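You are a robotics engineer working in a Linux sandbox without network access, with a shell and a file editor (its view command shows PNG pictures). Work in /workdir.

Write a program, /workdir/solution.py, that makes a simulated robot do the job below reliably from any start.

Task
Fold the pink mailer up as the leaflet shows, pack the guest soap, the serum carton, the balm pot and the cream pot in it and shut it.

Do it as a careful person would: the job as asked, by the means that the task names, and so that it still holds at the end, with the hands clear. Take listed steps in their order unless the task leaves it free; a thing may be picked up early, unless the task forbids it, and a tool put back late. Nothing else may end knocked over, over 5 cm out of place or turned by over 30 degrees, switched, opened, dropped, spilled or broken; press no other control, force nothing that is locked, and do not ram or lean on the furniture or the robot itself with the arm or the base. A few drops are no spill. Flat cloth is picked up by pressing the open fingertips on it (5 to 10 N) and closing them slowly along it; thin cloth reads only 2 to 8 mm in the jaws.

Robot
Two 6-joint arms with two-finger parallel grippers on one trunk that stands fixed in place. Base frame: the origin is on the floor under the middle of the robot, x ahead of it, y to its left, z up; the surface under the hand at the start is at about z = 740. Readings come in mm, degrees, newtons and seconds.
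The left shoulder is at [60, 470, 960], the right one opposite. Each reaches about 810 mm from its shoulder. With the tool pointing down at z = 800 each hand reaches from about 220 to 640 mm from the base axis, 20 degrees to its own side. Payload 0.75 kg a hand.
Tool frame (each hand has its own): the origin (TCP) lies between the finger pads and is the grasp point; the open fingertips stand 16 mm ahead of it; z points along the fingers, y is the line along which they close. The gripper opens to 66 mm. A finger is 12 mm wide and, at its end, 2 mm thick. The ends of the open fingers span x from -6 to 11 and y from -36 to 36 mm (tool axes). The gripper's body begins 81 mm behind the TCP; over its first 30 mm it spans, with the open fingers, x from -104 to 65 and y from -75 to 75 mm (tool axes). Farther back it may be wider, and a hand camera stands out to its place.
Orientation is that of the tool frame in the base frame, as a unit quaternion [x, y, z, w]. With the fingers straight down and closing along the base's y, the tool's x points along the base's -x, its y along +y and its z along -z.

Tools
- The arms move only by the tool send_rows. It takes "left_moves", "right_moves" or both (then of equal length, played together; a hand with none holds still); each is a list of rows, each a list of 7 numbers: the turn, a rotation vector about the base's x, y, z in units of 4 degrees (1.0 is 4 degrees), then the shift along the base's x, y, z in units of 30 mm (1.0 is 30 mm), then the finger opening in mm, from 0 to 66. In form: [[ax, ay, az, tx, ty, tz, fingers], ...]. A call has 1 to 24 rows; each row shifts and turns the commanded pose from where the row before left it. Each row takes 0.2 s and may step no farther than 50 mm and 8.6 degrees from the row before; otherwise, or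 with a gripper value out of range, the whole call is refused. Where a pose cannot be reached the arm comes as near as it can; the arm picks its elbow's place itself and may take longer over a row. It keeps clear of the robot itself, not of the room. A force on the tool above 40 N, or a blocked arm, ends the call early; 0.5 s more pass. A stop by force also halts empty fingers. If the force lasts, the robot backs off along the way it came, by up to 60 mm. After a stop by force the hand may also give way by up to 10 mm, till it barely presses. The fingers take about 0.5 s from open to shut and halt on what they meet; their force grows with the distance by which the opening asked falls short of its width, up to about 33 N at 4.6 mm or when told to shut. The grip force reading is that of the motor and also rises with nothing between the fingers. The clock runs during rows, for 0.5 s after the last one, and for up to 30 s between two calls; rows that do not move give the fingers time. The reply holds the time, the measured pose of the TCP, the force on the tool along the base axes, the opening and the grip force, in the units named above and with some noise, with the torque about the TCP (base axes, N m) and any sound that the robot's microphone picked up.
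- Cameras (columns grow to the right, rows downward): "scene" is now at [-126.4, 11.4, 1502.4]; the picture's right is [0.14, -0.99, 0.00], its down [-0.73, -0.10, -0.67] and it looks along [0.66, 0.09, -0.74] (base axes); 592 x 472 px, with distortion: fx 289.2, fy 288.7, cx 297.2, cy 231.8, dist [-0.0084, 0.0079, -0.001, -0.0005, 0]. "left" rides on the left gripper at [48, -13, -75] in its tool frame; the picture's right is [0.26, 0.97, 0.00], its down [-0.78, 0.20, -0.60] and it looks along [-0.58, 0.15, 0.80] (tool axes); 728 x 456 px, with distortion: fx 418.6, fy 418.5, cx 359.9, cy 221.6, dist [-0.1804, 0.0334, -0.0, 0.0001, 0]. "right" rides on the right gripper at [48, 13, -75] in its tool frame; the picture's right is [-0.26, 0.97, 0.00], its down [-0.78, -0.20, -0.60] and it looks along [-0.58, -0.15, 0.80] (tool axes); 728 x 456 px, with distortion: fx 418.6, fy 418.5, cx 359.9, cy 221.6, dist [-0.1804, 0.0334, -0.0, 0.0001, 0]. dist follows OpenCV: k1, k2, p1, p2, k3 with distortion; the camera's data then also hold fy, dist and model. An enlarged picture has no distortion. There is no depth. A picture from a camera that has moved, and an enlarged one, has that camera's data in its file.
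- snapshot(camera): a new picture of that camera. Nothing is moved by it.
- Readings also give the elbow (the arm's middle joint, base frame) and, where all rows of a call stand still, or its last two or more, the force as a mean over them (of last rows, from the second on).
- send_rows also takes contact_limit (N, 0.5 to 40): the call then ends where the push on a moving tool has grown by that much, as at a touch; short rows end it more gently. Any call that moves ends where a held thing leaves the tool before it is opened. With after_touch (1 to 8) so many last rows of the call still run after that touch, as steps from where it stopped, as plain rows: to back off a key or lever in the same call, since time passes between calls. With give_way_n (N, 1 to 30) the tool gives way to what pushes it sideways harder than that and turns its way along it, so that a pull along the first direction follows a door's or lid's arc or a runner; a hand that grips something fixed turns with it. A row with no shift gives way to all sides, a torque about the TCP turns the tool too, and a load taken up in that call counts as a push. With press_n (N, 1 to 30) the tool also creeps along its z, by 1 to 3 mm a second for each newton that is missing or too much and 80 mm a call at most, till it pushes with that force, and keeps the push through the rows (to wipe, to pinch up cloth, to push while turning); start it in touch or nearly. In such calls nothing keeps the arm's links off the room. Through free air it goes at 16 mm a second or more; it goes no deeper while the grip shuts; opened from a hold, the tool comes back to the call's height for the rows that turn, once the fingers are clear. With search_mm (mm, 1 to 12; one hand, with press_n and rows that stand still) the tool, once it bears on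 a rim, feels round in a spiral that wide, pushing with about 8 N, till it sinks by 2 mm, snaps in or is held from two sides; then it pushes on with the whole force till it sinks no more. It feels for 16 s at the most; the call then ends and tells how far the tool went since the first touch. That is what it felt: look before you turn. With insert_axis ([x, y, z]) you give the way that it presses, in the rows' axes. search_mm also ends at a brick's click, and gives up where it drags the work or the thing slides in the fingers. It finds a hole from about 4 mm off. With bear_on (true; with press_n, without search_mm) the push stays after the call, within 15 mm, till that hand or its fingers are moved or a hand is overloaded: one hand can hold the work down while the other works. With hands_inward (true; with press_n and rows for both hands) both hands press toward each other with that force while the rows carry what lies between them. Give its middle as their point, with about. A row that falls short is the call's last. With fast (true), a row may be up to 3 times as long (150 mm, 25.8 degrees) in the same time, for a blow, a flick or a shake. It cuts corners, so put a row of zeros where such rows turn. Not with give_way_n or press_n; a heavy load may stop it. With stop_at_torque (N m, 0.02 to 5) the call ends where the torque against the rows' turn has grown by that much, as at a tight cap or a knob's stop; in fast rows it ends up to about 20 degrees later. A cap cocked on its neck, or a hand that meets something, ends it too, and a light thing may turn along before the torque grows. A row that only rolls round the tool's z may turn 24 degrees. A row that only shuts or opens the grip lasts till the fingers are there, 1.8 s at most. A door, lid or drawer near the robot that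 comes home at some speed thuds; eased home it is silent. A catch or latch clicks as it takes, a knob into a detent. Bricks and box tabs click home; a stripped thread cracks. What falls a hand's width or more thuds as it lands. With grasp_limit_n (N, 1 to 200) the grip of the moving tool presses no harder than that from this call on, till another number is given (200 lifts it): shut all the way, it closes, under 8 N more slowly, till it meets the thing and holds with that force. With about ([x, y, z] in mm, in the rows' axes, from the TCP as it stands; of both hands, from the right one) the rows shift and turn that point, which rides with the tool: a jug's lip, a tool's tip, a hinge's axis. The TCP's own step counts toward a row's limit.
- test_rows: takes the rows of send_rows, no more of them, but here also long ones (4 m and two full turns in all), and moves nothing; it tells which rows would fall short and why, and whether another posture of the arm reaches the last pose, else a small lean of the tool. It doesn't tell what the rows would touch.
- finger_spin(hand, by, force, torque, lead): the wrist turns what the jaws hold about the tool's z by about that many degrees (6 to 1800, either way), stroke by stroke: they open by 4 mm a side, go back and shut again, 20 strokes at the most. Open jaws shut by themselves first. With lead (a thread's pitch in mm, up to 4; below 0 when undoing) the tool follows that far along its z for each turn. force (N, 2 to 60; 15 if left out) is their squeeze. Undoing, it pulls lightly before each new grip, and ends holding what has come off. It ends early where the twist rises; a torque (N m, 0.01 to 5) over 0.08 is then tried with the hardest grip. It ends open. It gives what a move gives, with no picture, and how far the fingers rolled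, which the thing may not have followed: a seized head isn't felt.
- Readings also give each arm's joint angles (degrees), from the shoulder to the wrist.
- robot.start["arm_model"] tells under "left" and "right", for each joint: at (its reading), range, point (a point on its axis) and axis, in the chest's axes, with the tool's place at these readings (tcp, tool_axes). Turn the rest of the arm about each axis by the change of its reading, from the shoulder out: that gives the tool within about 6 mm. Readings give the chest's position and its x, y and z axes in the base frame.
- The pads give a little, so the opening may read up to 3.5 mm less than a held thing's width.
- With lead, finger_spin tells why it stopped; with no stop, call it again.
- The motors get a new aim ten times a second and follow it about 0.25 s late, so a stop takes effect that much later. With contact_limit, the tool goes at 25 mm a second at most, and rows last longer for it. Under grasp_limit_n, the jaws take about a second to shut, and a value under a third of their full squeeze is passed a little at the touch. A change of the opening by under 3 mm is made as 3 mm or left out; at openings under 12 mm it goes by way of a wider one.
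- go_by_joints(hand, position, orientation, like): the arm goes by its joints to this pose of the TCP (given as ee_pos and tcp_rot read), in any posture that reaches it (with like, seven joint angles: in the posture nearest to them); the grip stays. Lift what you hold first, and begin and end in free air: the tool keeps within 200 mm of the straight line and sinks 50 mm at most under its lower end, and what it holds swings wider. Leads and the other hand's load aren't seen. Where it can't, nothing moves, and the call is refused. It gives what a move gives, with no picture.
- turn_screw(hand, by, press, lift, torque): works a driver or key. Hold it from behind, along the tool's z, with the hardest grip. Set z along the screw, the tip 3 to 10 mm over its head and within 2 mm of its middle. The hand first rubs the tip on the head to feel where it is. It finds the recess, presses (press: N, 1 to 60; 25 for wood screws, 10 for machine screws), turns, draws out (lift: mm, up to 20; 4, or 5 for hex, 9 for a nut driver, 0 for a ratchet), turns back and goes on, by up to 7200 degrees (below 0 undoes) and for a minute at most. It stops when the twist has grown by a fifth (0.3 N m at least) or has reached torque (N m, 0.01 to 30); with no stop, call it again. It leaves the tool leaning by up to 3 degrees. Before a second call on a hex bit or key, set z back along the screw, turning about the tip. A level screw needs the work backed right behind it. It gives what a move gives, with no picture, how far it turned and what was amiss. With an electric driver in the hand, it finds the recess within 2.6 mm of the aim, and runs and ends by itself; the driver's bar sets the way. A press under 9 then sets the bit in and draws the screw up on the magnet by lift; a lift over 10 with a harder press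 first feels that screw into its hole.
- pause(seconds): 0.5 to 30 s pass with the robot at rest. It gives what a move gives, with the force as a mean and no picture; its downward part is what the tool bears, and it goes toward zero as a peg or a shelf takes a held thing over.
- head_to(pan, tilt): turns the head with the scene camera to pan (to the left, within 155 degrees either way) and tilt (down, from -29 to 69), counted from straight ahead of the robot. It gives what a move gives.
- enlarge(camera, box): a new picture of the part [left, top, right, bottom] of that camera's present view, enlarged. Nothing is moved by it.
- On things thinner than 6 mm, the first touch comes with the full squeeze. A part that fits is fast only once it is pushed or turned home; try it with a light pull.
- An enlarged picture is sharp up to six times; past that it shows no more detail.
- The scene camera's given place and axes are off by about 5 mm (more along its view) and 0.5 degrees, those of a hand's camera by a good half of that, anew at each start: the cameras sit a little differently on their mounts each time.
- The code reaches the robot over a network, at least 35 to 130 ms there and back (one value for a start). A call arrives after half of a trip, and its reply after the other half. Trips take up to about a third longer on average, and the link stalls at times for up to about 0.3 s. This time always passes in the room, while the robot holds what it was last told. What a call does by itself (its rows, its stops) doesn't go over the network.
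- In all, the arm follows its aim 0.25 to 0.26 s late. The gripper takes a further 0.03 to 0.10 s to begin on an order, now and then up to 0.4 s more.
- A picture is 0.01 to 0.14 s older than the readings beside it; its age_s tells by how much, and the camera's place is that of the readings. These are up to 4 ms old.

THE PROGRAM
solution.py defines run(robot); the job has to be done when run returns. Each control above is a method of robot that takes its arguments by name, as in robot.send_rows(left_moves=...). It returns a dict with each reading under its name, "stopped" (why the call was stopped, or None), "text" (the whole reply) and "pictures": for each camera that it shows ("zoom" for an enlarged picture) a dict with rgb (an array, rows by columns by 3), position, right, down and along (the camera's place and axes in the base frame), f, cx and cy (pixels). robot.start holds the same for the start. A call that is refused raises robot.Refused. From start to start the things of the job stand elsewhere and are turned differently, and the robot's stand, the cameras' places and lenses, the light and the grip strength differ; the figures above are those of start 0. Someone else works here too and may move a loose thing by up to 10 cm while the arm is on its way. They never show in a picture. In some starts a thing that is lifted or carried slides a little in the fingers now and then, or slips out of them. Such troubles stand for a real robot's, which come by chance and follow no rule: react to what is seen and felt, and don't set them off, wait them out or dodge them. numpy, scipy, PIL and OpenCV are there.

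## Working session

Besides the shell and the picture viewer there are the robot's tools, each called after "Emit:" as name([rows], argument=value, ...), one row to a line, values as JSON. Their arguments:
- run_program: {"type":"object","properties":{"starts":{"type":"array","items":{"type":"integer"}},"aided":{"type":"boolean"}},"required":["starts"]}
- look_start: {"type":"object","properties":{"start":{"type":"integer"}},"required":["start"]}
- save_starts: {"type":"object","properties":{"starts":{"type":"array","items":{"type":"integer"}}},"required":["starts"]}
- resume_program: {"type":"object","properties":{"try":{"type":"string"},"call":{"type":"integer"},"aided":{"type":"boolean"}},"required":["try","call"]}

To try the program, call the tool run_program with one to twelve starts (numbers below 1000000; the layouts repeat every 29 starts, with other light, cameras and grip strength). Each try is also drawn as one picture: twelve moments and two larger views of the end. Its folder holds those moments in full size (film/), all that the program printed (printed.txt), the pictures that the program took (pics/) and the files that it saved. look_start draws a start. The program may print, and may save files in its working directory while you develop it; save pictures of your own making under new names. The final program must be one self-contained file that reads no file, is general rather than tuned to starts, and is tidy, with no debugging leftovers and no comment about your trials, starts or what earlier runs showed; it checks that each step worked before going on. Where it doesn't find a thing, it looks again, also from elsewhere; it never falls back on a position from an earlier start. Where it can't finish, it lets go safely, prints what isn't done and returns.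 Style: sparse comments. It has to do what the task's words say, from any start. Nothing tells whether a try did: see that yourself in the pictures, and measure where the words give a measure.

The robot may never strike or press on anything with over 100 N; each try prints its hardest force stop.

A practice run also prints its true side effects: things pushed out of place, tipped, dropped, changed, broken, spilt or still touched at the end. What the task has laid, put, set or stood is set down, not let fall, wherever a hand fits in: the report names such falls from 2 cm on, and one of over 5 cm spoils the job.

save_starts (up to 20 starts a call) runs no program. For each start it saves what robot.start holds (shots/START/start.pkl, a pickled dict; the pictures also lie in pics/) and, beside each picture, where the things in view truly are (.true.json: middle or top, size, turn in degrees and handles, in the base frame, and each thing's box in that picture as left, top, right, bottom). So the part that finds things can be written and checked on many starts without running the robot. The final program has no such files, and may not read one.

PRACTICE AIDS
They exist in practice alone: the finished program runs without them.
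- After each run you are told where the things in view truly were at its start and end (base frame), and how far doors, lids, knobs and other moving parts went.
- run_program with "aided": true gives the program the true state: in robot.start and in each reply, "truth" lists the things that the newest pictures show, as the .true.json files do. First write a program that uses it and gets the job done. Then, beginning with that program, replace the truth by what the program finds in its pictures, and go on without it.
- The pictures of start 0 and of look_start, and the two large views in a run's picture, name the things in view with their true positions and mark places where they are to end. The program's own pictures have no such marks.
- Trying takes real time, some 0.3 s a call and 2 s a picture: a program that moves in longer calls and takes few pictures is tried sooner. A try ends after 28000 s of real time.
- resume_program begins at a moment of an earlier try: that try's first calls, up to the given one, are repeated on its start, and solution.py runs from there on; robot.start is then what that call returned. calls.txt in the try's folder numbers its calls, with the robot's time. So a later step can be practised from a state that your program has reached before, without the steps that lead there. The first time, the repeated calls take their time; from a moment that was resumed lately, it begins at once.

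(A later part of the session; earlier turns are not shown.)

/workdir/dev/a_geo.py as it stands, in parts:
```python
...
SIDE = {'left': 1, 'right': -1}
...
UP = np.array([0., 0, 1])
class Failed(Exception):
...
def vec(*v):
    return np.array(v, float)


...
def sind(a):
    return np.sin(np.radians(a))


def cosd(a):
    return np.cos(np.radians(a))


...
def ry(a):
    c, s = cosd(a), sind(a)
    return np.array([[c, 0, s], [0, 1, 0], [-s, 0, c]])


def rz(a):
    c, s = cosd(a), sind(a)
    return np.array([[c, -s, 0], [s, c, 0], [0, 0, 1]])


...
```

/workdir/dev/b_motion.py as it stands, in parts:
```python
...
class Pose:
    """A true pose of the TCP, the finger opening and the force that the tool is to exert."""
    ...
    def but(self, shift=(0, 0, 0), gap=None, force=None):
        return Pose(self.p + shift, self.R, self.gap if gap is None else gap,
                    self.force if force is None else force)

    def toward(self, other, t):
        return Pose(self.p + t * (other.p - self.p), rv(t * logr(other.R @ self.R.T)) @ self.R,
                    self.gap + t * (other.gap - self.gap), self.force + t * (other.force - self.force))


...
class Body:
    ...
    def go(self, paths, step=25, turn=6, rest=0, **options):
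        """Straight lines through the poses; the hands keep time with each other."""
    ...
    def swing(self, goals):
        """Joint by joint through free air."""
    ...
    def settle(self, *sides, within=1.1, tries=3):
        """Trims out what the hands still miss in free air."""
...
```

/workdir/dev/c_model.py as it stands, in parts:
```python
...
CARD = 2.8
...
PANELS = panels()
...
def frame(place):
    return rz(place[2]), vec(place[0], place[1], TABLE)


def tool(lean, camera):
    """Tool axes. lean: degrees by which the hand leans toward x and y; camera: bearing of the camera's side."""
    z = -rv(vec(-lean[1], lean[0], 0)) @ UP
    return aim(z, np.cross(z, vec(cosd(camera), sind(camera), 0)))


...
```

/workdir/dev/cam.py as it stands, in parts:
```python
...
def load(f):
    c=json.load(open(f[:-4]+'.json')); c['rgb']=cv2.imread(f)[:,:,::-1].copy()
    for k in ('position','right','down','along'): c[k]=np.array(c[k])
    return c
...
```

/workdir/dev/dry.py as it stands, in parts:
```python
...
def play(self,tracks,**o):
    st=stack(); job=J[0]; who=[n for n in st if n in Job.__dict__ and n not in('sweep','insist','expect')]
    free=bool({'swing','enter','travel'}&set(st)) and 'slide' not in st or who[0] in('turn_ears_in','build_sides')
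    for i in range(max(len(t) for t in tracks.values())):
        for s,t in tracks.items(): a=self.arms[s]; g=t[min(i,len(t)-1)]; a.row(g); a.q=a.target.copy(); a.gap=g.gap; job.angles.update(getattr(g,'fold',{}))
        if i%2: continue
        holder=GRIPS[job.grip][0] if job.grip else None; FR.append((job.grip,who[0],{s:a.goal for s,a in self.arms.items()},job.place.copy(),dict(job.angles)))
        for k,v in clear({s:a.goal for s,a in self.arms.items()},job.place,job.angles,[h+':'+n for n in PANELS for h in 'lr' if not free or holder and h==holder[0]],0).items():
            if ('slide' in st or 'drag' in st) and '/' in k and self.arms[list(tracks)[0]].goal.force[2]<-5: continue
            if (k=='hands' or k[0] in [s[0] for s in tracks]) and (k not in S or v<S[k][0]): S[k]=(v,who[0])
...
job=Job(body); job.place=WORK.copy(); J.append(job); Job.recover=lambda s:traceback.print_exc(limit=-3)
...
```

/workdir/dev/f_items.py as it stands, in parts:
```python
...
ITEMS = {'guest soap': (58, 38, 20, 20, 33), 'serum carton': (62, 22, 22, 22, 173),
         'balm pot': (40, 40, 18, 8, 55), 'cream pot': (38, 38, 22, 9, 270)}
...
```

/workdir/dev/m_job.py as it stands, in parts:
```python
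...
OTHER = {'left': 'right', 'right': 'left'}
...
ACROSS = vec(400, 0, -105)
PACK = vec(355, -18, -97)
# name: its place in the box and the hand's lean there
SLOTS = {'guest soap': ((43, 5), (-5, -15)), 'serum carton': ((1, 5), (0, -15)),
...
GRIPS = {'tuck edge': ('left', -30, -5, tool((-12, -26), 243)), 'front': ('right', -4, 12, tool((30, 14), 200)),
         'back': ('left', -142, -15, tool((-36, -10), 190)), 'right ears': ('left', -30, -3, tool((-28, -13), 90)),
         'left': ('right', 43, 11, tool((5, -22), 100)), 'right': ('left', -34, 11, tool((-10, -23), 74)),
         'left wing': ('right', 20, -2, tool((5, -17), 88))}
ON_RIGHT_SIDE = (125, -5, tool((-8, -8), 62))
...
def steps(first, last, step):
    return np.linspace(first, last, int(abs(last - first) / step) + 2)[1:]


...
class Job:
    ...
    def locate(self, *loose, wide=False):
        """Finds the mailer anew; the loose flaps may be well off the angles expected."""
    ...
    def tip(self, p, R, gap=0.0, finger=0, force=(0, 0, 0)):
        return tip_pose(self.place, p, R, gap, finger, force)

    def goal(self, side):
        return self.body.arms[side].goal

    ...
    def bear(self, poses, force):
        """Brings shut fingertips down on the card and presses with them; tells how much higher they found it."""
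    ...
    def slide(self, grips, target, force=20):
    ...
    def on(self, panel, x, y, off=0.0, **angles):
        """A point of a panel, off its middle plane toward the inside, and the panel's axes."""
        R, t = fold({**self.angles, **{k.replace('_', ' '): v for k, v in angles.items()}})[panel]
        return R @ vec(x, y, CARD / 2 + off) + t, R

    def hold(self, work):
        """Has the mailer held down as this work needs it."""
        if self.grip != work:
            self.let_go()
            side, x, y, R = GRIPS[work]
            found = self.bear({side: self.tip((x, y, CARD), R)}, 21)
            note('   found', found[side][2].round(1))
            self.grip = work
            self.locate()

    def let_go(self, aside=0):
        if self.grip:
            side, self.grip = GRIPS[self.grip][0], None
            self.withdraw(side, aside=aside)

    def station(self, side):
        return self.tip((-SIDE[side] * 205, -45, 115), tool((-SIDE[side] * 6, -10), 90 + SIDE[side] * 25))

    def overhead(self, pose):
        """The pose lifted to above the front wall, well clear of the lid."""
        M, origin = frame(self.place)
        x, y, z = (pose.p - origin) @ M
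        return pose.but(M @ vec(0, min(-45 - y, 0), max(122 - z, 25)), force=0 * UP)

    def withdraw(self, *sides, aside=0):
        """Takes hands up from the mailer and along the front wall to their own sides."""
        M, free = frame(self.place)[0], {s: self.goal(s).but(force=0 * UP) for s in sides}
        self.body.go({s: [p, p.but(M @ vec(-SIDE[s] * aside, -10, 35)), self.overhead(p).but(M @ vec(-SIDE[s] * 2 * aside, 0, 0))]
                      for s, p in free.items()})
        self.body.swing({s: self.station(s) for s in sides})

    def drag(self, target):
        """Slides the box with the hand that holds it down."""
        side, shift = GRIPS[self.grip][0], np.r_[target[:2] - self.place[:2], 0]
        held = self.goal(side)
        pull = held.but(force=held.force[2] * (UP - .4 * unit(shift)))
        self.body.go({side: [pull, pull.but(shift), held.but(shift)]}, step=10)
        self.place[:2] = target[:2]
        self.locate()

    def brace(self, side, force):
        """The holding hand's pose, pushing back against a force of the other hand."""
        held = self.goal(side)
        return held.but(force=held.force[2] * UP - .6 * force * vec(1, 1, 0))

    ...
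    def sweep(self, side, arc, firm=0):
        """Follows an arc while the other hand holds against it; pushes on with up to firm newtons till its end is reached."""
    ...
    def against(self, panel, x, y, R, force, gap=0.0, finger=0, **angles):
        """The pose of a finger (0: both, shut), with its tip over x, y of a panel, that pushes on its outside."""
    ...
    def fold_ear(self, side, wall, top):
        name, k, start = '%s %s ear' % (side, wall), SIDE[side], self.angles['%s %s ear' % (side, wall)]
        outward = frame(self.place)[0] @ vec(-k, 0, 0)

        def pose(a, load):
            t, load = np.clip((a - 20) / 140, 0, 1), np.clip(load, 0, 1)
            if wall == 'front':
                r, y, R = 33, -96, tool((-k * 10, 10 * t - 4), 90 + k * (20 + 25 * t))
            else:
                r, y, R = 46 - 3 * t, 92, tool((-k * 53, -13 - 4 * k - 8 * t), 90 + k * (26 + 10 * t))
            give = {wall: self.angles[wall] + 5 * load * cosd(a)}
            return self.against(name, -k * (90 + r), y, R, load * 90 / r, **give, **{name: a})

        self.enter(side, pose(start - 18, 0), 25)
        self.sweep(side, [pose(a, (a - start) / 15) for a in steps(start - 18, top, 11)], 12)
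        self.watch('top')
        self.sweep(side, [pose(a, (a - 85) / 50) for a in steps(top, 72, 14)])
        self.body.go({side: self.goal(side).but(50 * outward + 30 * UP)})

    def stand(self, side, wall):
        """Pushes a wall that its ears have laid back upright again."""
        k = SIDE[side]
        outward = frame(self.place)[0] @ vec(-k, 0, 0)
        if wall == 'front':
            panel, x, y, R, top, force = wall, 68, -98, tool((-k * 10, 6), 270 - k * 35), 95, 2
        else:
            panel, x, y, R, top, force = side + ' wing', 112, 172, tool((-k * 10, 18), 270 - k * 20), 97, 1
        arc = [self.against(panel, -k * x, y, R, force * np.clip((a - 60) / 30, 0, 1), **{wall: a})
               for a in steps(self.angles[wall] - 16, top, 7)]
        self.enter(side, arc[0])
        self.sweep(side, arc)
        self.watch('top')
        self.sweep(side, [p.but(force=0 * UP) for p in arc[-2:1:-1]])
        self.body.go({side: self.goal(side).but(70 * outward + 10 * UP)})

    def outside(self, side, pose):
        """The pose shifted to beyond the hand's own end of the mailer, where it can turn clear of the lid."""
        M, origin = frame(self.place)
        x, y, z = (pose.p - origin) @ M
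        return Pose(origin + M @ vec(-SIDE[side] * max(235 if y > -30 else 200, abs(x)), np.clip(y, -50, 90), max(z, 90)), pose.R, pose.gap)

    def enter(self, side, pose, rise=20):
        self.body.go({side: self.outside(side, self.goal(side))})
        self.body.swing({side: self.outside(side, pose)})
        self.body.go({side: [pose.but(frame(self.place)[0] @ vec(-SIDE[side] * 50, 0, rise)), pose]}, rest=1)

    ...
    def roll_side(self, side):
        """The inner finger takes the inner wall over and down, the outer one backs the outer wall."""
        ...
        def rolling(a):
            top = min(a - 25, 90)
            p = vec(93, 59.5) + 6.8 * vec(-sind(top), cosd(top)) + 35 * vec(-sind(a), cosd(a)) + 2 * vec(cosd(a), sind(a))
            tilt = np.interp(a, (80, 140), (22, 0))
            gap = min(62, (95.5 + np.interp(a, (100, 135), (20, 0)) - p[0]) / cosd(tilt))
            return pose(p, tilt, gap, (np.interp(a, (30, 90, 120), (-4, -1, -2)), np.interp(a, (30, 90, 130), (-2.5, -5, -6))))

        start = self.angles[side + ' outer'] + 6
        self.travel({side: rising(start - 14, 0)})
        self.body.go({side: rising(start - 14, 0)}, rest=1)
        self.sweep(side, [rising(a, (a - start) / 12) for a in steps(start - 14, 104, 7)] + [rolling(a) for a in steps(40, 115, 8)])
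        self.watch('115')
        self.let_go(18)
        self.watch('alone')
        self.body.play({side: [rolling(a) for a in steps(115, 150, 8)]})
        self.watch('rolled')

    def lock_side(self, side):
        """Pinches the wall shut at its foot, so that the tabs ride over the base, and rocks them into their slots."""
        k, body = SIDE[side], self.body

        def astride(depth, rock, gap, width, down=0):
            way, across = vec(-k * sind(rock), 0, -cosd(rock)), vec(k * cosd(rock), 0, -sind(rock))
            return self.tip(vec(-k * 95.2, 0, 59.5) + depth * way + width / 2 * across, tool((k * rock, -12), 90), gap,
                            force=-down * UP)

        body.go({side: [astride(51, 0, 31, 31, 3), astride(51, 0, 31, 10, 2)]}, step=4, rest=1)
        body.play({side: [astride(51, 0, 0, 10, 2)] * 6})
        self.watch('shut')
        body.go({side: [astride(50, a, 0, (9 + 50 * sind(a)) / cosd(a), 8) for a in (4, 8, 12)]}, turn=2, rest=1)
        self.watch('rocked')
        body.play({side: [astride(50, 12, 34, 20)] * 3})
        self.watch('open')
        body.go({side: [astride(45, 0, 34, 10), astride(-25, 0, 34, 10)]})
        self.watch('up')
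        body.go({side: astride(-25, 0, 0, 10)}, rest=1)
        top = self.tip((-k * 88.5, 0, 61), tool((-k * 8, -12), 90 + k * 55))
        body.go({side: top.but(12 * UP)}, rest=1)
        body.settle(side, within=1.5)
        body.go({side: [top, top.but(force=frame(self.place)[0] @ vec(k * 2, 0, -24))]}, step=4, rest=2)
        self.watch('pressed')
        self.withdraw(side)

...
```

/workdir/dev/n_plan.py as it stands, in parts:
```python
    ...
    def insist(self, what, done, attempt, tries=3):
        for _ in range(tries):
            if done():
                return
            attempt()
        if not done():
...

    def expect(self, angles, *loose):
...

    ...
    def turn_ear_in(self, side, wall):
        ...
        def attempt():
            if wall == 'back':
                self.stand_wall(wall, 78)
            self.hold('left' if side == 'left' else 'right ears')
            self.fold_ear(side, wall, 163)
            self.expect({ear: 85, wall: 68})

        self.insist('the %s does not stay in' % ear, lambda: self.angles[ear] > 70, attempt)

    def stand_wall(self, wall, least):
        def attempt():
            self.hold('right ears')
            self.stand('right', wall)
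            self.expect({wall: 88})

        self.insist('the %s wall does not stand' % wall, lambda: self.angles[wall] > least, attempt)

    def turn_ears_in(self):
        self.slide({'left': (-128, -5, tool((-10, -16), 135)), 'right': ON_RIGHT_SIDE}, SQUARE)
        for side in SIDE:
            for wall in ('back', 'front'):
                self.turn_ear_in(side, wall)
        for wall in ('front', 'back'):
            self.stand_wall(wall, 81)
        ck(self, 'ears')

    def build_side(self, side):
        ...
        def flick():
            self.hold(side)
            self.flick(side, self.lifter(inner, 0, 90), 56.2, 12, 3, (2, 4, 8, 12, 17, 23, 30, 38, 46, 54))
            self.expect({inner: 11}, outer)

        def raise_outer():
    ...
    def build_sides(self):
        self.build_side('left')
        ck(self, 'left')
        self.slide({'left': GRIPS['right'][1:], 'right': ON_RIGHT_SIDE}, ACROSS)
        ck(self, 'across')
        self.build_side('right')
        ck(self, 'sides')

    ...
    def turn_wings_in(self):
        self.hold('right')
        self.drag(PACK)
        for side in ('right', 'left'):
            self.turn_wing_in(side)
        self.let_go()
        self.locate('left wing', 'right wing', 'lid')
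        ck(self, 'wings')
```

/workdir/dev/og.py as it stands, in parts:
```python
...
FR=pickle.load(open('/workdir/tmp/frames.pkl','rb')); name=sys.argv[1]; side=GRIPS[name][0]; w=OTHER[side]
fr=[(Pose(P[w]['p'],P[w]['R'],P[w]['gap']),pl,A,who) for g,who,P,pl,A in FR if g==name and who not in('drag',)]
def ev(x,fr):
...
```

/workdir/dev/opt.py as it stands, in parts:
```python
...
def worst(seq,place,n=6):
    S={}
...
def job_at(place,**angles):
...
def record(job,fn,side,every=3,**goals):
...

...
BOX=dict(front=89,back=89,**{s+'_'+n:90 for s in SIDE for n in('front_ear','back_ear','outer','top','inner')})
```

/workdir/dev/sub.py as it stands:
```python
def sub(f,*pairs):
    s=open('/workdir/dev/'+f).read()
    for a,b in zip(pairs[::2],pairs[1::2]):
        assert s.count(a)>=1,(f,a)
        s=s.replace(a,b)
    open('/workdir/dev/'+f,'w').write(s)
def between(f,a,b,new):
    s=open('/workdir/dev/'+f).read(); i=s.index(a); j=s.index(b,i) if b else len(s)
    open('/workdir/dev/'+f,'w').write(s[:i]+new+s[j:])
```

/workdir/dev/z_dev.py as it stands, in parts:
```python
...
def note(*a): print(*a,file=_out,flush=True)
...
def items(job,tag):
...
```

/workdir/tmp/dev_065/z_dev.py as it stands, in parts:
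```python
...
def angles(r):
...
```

View /workdir/tmp/m.png

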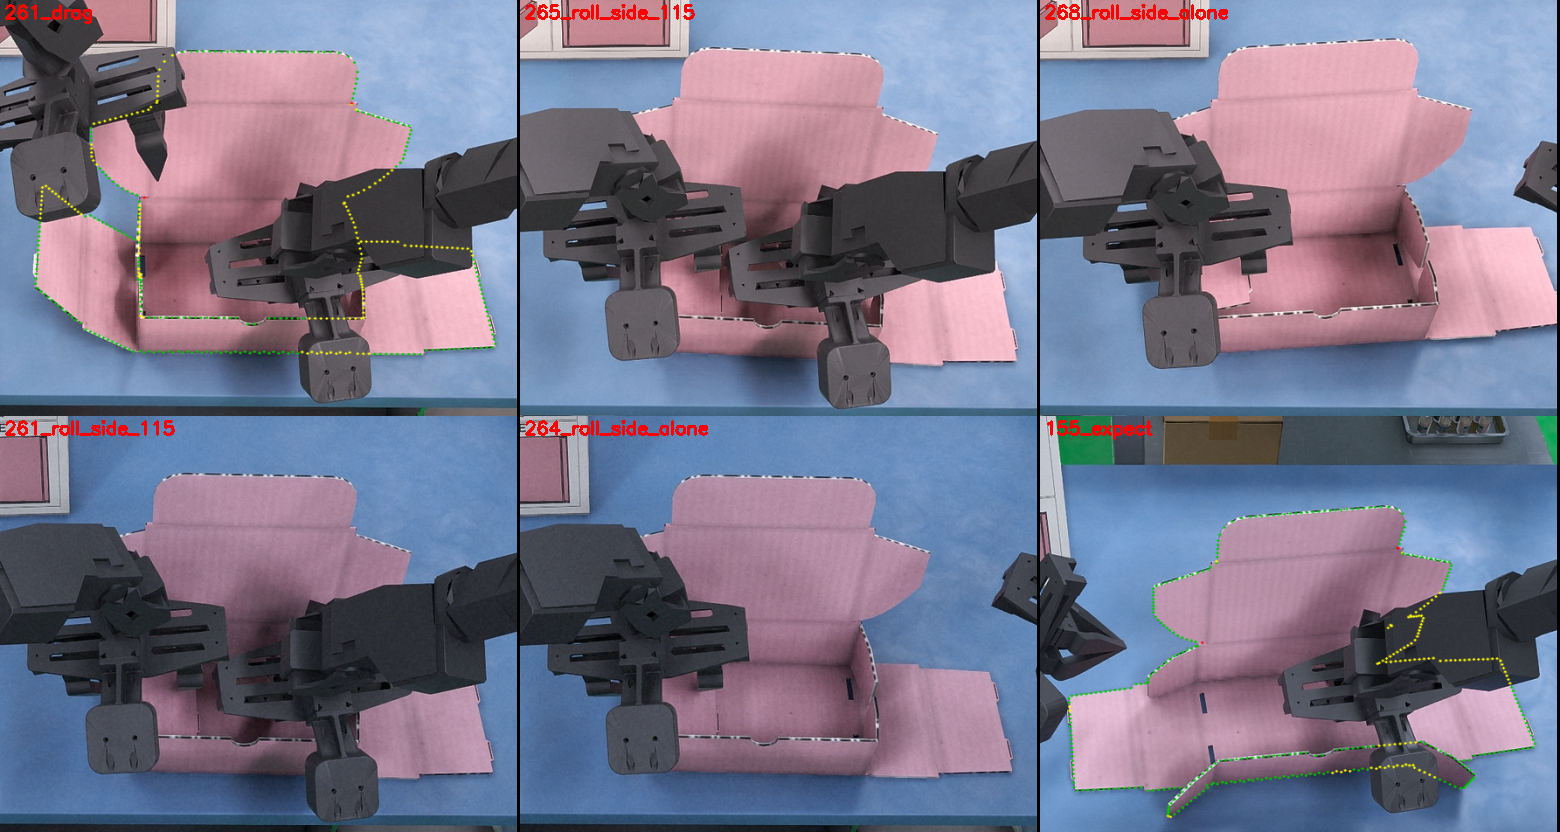

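```bash
cd /workdir/dev && cat > t2.py <<'E'
from opt import *
import multiprocessing as mp
C=[]
for side,place in (('left',(360,-100,-90)),('right',(400,0,-106))):
    h=OTHER[side]; A=dict(front=88,back=88,**{side+'_front_ear':90,side+'_back_ear':90,h+'_front_ear':82,h+'_back_ear':92,side+'_outer':44})
    if side=='right': A.update(left_outer=90,left_top=90,left_inner=90)
    j=job_at(place,**A); j.let_go=lambda *a:None
    seq=record(j,lambda:j.roll_side(side),side,1)
    n=len(steps(115,150,8)); ro=list(steps(40,115,8)); P=seq[-n-1-len(ro):-n-1]
    C.append((side,j,[(p,{**j.angles,side+' outer':89,side+' top':min(a-22,92),side+' inner':a-min(a-22,92)}) for p,a in zip(P,ro)]))
def ev(x,c):
    side,j,roll=c; h=OTHER[side]; k=-SIDE[h]; g=GRIPS[side]; M=frame(j.place)[0]
    p0=j.tip((g[1],g[2],CARD),g[3]); p1=j.tip((g[1]+k*x[0],g[2]+x[1],x[2]),ry(k*x[3])@g[3]); p2=j.tip((g[1]+k*x[4],x[5],x[6]),ry(k*x[7])@g[3]); p3=j.station(h)
    w,A=roll[-1]; sk=[side[0]+':'+n for n in PANELS]
    seq=[({h:a.toward(b,t),side:w},A,sk) for a,b in((p0,p1),(p1,p2),(p2,p3)) for t in np.linspace(0,1,7)[1:]]
    if x[-1]==-1: seq=[({h:p0,side:w},A,sk) for w,A in roll]
    return [r for r in worst(seq,j.place,40) if r[1][0]==h[0] or r[1]=='hands']
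def cost(x):
    r=sorted(sum((ev(x,c) for c in C),[])); return -min(r[0][0],25)-.2*np.mean([v[0] for v in r[:8]])
def pr(x):
    for c in C: print(x,c[0],*[f'{k}={a:.0f}@{i}' for a,k,i in ev(x,c)[:6]])
pr([0]*7+[-1]); pr([18,-10,38,0,36,-40,106,0])
with mp.Pool() as pool: r=differential_evolution(cost,[(0,25),(-20,5),(10,50),(0,25),(20,70),(-45,-5),(65,100),(0,30)],maxiter=20,popsize=5,seed=0,polish=False,tol=0,workers=pool.map,updating='deferred')
pr(r.x.round())
E
export OMP_NUM_THREADS=1; time python3 t2.py
```

```text
[0, 0, 0, 0, 0, 0, 0, -1] left hands=9@9 r.rail/left inner=12@4 r.rail/front=18@0 r.cube/lid=18@0 r.cube/right wing=18@0 r.f+/right front ear=19@0
[0, 0, 0, 0, 0, 0, 0, -1] right hands=8@8 l.rail/left top=12@0 l.rail/left outer=13@0 l.rail/right inner=13@4 l.rail/left inner=13@0 l.rail/front=16@0
[18, -10, 38, 0, 36, -40, 106, 0] left hands=5@2 r.f+/right front ear=14@1 r.f-/front=17@1 rplate=20@8 r.cube/lid=20@0 r.cube/right wing=20@0
[18, -10, 38, 0, 36, -40, 106, 0] right hands=5@1 l.f-/left inner=9@3 l.f-/left top=10@2 l.f-/left outer=13@2 l.f+/front=14@1 l.f-/left front ear=15@1
[  6. -11.  12.   1.  41. -24.  91.   2.] left hands=9@5 r.f-/front=11@5 r.f+/right front ear=12@5 rplate=19@8 r.cube/lid=20@0 r.cube/right wing=20@0
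[  6. -11.  12.   1.  41. -24.  91.   2.] right l.f-/left inner=8@5 l.f+/front=8@5 hands=9@6 l.f-/left top=9@5 l.rail/left top=13@0 l.f-/left outer=13@6
real	2m23.052s
user	4m34.270s
sys	0m0.178s
```

```bash
cd /workdir/dev && python3 - <<'E'
from sub import *
between('m_job.py',"    def hold(self","    def station",'''    def hold(self, work):
        """Has the mailer held down as this work needs it."""
        side, x, y, R = GRIPS[work]
        if self.grip != (side, work):
            self.let_go()
            found = self.bear({side: self.tip((x, y, CARD), R)}, 21)
            note('   found', found[side][2].round(1))
            self.grip = side, work
            self.locate()

    def clamp(self, side):
        """Holds the box by its front wall."""
        if self.grip != (side, 'wall'):
            self.let_go()
            k, body = SIDE[side], self.body
            pose = self.tip((-k * 45, -56.5, 41), tool((-k * 28, 0), 90 + k * 90), 30)
            self.enter(side, pose.but(-55 * pose.R[:, 2]))
            body.settle(side)
            body.go({side: pose}, step=12, rest=1)
            body.play({side: [pose.but(gap=0)] * 5})
            body.go({side: pose.but(gap=0, force=-11 * UP)}, rest=1)
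            self.grip = side, 'wall'
            self.locate()

    def shift(self, side, target):
        """Slides the box by its front wall."""
        self.clamp(side)
        held, (M, origin) = self.goal(side), frame(self.place)
        moved = frame(target)[0] @ M.T
        there = Pose(frame(target)[1] + moved @ (held.p - origin), moved @ held.R, 0, held.force)
        self.body.go({side: [held.but(force=-3 * UP), there.but(force=-3 * UP), there]}, step=10, turn=3, rest=1)
        self.place = target.copy()
        self.locate()

    def let_go(self):
        if self.grip:
            (side, work), self.grip = self.grip, None
            if work == 'wall':
                free = self.goal(side).but(force=0 * UP)
                self.body.go({side: [free] + [free.but(gap=30)] * 3 + [free.but(-45 * free.R[:, 2], 30)]})
            self.withdraw(side)

''')
between('m_job.py',"    def withdraw(self","    def brace",'''    def withdraw(self, *sides):
        """Takes hands up from the mailer and along the front wall to their own sides."""
        free = {s: self.goal(s).but(force=0 * UP) for s in sides}
        self.body.go({s: [p, p.but(frame(self.place)[0] @ vec(0, -10, 35)), self.overhead(p)] for s, p in free.items()})
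        self.body.swing({s: self.station(s) for s in sides})

''')
sub('m_job.py',"max(122 - z, 25)","max(122 - z, 36)",
 """ + [rolling(a) for a in steps(40, 115, 8)])
        self.watch('115')
        self.let_go(18)
        self.watch('alone')
        self.body.play({side: [rolling(a) for a in steps(115, 150, 8)]})
"""," + [rolling(a) for a in steps(40, 150, 8)])\n",
 "        body.go({side: [astride(51, 0, 31, 31, 3), astride(51, 0, 31, 10, 2)]}, step=4, rest=1)",
 "        body.go({side: [astride(51, 0, 31, 31, 3), astride(51, 0, 31, 10, 2)], OTHER[side]: self.brace(OTHER[side], 0 * UP)},\n                step=4, rest=1)")
between('m_job.py',"    def stand(self","    def outside",'''    def stand(self, wall, angle):
        """Pushes a wall that its ears have laid back up again, with the right hand."""
        if wall == 'front':
            panel, x, y, R, top, force = wall, 68, -98, tool((10, 6), 305), angle + 6, 2
        else:
            panel, x, y, R, top, force = 'right wing', 112, 172, tool((14, 24), 290), angle + 8, 1
        arc = [self.against(panel, x, y, R, force * np.clip((a - 60) / 30, 0, 1), **{wall: a})
               for a in steps(self.angles[wall] - 16, top, 7)]
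        self.enter('right', arc[0])
        self.sweep('right', arc)
        self.watch('top')
        self.sweep('right', [p.but(force=0 * UP) for p in arc[-2:0:-1]])
        self.body.go({'right': self.goal('right').but(frame(self.place)[0] @ vec(70, 0, 10))})

    def lay_back(self, angle):
        """Leans the back wall outward by the left wing: from an upright wall an ear would scrape on the side."""
        before, after = (self.tip(self.on('left wing', -112, 172, 5, back=a)[0], tool((-53, -17), 116))
                         for a in (self.angles['back'] + 10, angle - 4))
        self.enter('left', before, 0)
        self.body.go({'left': [after, after, before, self.outside('left', before)]}, step=15)

''')
sub('n_plan.py',"""            if wall == 'back':
                self.stand_wall(wall, 78)
            self.hold('left' if side == 'left' else 'right ears')
""","""            if wall == 'back':
                self.stand_wall(wall, 82)
            if wall == 'back' and self.angles[wall] > 85:
                self.hold('left')
                self.lay_back(82)
                self.expect({wall: 82})
            self.hold('left' if side == 'left' else 'right ears')
""","""    def stand_wall(self, wall, least):
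        def attempt():
            self.hold('right ears')
            self.stand('right', wall)
            self.expect({wall: 88})

        self.insist('the %s wall does not stand' % wall, lambda: self.angles[wall] > least, attempt)
""","""    def stand_wall(self, wall, angle):
        for more in (0, 3):
            if self.angles[wall] < angle - 3:
                self.hold('right ears')
                self.stand(wall, angle + more)
                self.expect({wall: angle})
        if self.angles[wall] < angle - 10:
            raise Failed('the %s wall does not stand' % wall)
""","self.stand_wall(wall, 81)","self.stand_wall(wall, 89)",
"""        self.hold(side)
        if side == 'left':
            self.drag(vec(360, -100))
""","""        self.shift(OTHER[side], ROLL[side])
""","        self.slide({'left': GRIPS['right'][1:], 'right': ON_RIGHT_SIDE}, ACROSS)\n","        self.shift('right', ACROSS)\n",
"        self.hold('right')\n        self.drag(PACK)\n","        self.shift('left', PACK)\n")
sub('m_job.py',"PACK = vec(355, -18, -97)\n","ROLL = {'left': vec(360, -100, -90), 'right': ACROSS}\nPACK = vec(355, -18, -97)\n")
sub('dry.py',"holder=GRIPS[job.grip][0] if job.grip","holder=job.grip[0] if job.grip","if ('slide' in st or 'drag' in st) and '/' in k and self.arms[list(tracks)[0]].goal.force[2]<-5: continue","if (who[0] in('slide','shift')) and '/' in k: continue","        if i%2: continue\n","")
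sub('og.py',"if g==name and","if g and g[1]==name and")
E
export OMP_NUM_THREADS=1; python3 dry.py 'job.raise_walls(); job.angles["back"]=89; job.turn_ears_in(); job.build_sides(); job.turn_wings_in()' 12
```

```text
flick_front ('right', 'front') | lslack=10@flick
fold_front ('right', 'front') | hands=8@fold_front lslack=12@fold_front
fold_back ('left', 'back') | r.rail/lid=-1@fold_back rslack=4@fold_back r.rail/tuck=5@fold_back l.d405/left wing=7@fold_back
attempt ('right', 'left') | l.f+/left wing=12@enter
attempt ('right', 'left') | l.f-/left back ear=4@enter l.rail/left wing=10@fold_ear
attempt ('right', 'left') | l.f-/left front ear=5@enter hands=9@fold_ear lslack=12@fold_ear
hold/stand_wall/attempt ('left', 'right ears') | l.rail/left front ear=3@bear
stand_wall/attempt ('left', 'right ears') | r.rail/tuck=2@stand l.rail/left front ear=3@stand
attempt ('left', 'right ears') | l.rail/left front ear=3@fold_ear r.f+/right back ear=5@enter
attempt ('left', 'right ears') | l.rail/left front ear=1@fold_ear r.f-/right front ear=3@enter r.f+/right front ear=6@enter r.f-/front=7@enter rplate=9@enter
stand_wall/turn_ears_in ('left', 'right ears') | l.rail/left front ear=3@stand r.f-/front=4@enter r.f-/right front ear=6@enter l.rail/front=8@stand hands=9@enter rplate=10@enter
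stand_wall/turn_ears_in ('left', 'right ears') | l.cube/left wing=2@stand l.cube/lid=2@stand r.rail/tuck=2@stand l.rail/left front ear=5@stand
hold/flick ('right', 'left') | l.rail/left front ear=5@withdraw
raise_outer ('right', 'left') | l.cube/tuck=7@raise_side hands=9@raise_side
build_side/build_sides ('right', 'wall') | hands=-1@lock_side l.rail/lid=4@lock_side l.rail/tuck=4@lock_side l.rail/left inner=4@lock_side l.rail/left wing=7@lock_side lslack=8@lock_side
hold/flick ('left', 'right') | l.rail/left top=12@bear
flick ('left', 'right') | l.rail/left top=12@flick
raise_outer ('left', 'right') | r.cube/tuck=7@raise_side l.rail/left top=12@raise_side
clamp/shift/build_side ('left', 'wall') | l.rail/left top=12@withdraw
build_side/build_sides ('left', 'wall') | hands=-1@lock_side r.rail/lid=4@lock_side r.rail/tuck=4@lock_side r.rail/right inner=4@lock_side r.rail/right wing=7@lock_side r.cube/right wing=10@roll_side
hold/attempt ('left', 'right') | l.rail/left top=12@bear
attempt ('left', 'right') | l.cube/lid=6@fold_wing r.f+/right wing=10@enter l.rail/left top=12@fold_wing
hold/attempt ('right', 'left wing') | l.rail/left top=12@withdraw
attempt ('right', 'left wing') | r.motor/right wing=9@fold_wing l.f-/left wing=10@enter
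```

```bash
cd /workdir/dev && python3 - <<'E'
from sub import *
sub('m_job.py',"def enter(self, side, pose, rise=20):\n","def enter(self, side, pose, way=(50, 0, 20)):\n        \"\"\"Comes in from outside, at last along this way (outward, backward, upward from the pose).\"\"\"\n",
 "pose.but(frame(self.place)[0] @ vec(-SIDE[side] * 50, 0, rise))","pose.but(frame(self.place)[0] @ (way * vec(-SIDE[side], 1, 1)))",
 "self.enter(side, pose(start - 18, 0), 25)","self.enter(side, pose(start - 18, 0), (15, -5, 50) if wall == 'front' else (45, 20, 25))",
 "self.enter('right', arc[0])","self.enter('right', arc[0], (10, -5, 55) if wall == 'front' else (50, 0, 20))",
 "self.enter('left', before, 0)","self.enter('left', before, (50, -5, 0))",
 "pose = self.tip((-k * 45, -56.5, 41), tool((-k * 28, 0), 90 + k * 90), 30)","pose = self.tip((-k * 43, -56.5, 42), tool((-k * 33, 0), 90 + k * 90), 30)",
 "tool((-k * 8, -12), 90 + k * 55))","tool((-k * 16, -14), 90 + k * 45))")
E
export OMP_NUM_THREADS=1; python3 dry.py 'job.raise_walls(); job.angles["back"]=89; job.turn_ears_in(); job.build_sides(); job.turn_wings_in()' 12 | sed 's/ l.rail.left front ear=[^ ]*//; s/ l.rail.left top=12[^ ]*//' | grep '| .' | tail -n +4
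```

```text
attempt ('right', 'left') | l.f+/left wing=12@enter
attempt ('right', 'left') | l.f-/left back ear=4@enter l.rail/left wing=10@fold_ear
attempt ('right', 'left') | l.f-/left front ear=7@enter hands=9@fold_ear lslack=12@fold_ear
stand_wall/attempt ('left', 'right ears') | r.rail/tuck=2@stand
attempt ('left', 'right ears') | r.f+/right back ear=5@enter
attempt ('left', 'right ears') | r.f+/right front ear=6@enter r.f-/front=7@enter rplate=9@enter
stand_wall/turn_ears_in ('left', 'right ears') | r.f-/front=4@enter r.f-/right front ear=6@enter l.rail/front=8@stand hands=9@enter rplate=10@enter
stand_wall/turn_ears_in ('left', 'right ears') | l.cube/left wing=2@stand l.cube/lid=2@stand r.rail/tuck=2@stand
raise_outer ('right', 'left') | l.cube/tuck=7@raise_side hands=9@raise_side
build_side/build_sides ('right', 'wall') | l.rail/left inner=4@lock_side lslack=8@lock_side l.cube/left wing=10@roll_side l.cube/lid=11@lock_side
raise_outer ('left', 'right') | r.cube/tuck=7@raise_side
build_side/build_sides ('left', 'wall') | r.rail/right inner=4@lock_side r.cube/right wing=10@roll_side r.cube/lid=11@lock_side
attempt ('left', 'right') | l.cube/lid=6@fold_wing r.f+/right wing=10@enter
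attempt ('right', 'left wing') | r.motor/right wing=9@fold_wing l.f-/left wing=10@enter
```

```bash
cd /workdir/dev && cat > t2.py <<'E'
from opt import *
j=job_at(PACK,**BOX,left_wing=95,right_wing=95); M,O=frame(j.place)
def f(x,w):
    R=M@rz(x[4])@tool(x[2:4],90); down=Pose(O+M@vec(x[0],x[1],CARD+12)-10*R[:,2],R,w+5)
    return [({'left':down.but(-d*R[:,2])},j.angles,[]) for d in (0,15,30,50,70,95)]
def sh(x,w): print(x,' '.join(f'{k}={v-(6 if ".f" in k[:3] and "fore" not in k else 0):.0f}@{i}' for v,k,i in worst(f(x,w),j.place,5)))
sh([43,5,-5,-15,0],38); sh([42,0,-6,-15,0],38); sh([1,0,0,-15,0],22); sh([-42,26,5,-25,0],40); sh([-40,24,6,-22,18],40);sh([-39,24,6,-20,25],40); sh([-42,-19,5,-8,0],38); sh([-41,-20,6,-3,0],38)
import json,glob
D=[]
for s in range(29):
    T={}
    for c in ('scene','left'):
        d=json.load(open(f'/workdir/shots/{s}/pics/000_{c}.true.json')); d=d if isinstance(d,list) else d.get('things',d)
        T.update({t['name']:t for t in d})
    if s==0: print(T.get('mailer leaflet'))
    if 'mailer leaflet' in T:
        L=T['mailer leaflet']; n=vec(cosd(L['yaw']+90),sind(L['yaw']+90))
        D.append((s,int(L['yaw']+90),min(int((vec(*L['centre'][:2])-T[i]['centre'][:2])@n) for i in ITEMS if i in T)))
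print(D)
E
export OMP_NUM_THREADS=1; python3 t2.py
```

```text
[43, 5, -5, -15, 0] l.f+/right inner=1@0 l.f+/right top=1@0 l.rail/right wing=8@0 l.f+/right wing=3@2 l.f+/right front ear=4@0
[42, 0, -6, -15, 0] l.f+/right inner=2@0 l.f+/right top=3@0 l.f+/right front ear=5@0 l.rail/right wing=12@0 l.f+/right wing=7@2
[1, 0, 0, -15, 0] l.rail/right wing=14@0 l.rail/left wing=14@0 l.cube/lid=16@0 lslack=18@0 l.f+/front=15@0
[-42, 26, 5, -25, 0] l.rail/left wing=4@0 l.f-/left inner=0@0 l.f-/left wing=0@2 l.f-/left top=1@0 l.cube/lid=8@0
[-40, 24, 6, -22, 18] l.cube/lid=2@0 l.rail/left wing=11@0 l.f-/left wing=6@2 l.rail/right wing=12@3 l.f-/left inner=7@0
[-39, 24, 6, -20, 25] l.cube/lid=-1@0 l.rail/right wing=7@4 l.f+/back=6@0 l.cube/tuck=12@2 l.rail/left wing=12@0
[-42, -19, 5, -8, 0] l.f-/left inner=2@0 l.f-/left top=3@0 l.f+/front=5@0 l.f-/left front ear=5@0 l.motor/left wing=13@0
[-41, -20, 6, -3, 0] l.f-/left inner=5@0 l.f-/left top=5@0 l.motor/left wing=12@0 l.f+/front=7@0 l.f-/left front ear=8@0
{'name': 'mailer leaflet', 'centre': [586.0, 305.0, 873.0], 'size': [420.0, 193.0, 265.0], 'yaw': -83.0, 'tilt': 0, 'foot_top_z': [740.0, 1005.0], 'box': [-15, 183, 482, 493]}
[(0, 7, 247), (4, -6, 198), (6, 0, 194), (7, -1, 226), (13, 0, 214), (18, 0, 188), (27, 1, 185)]
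```

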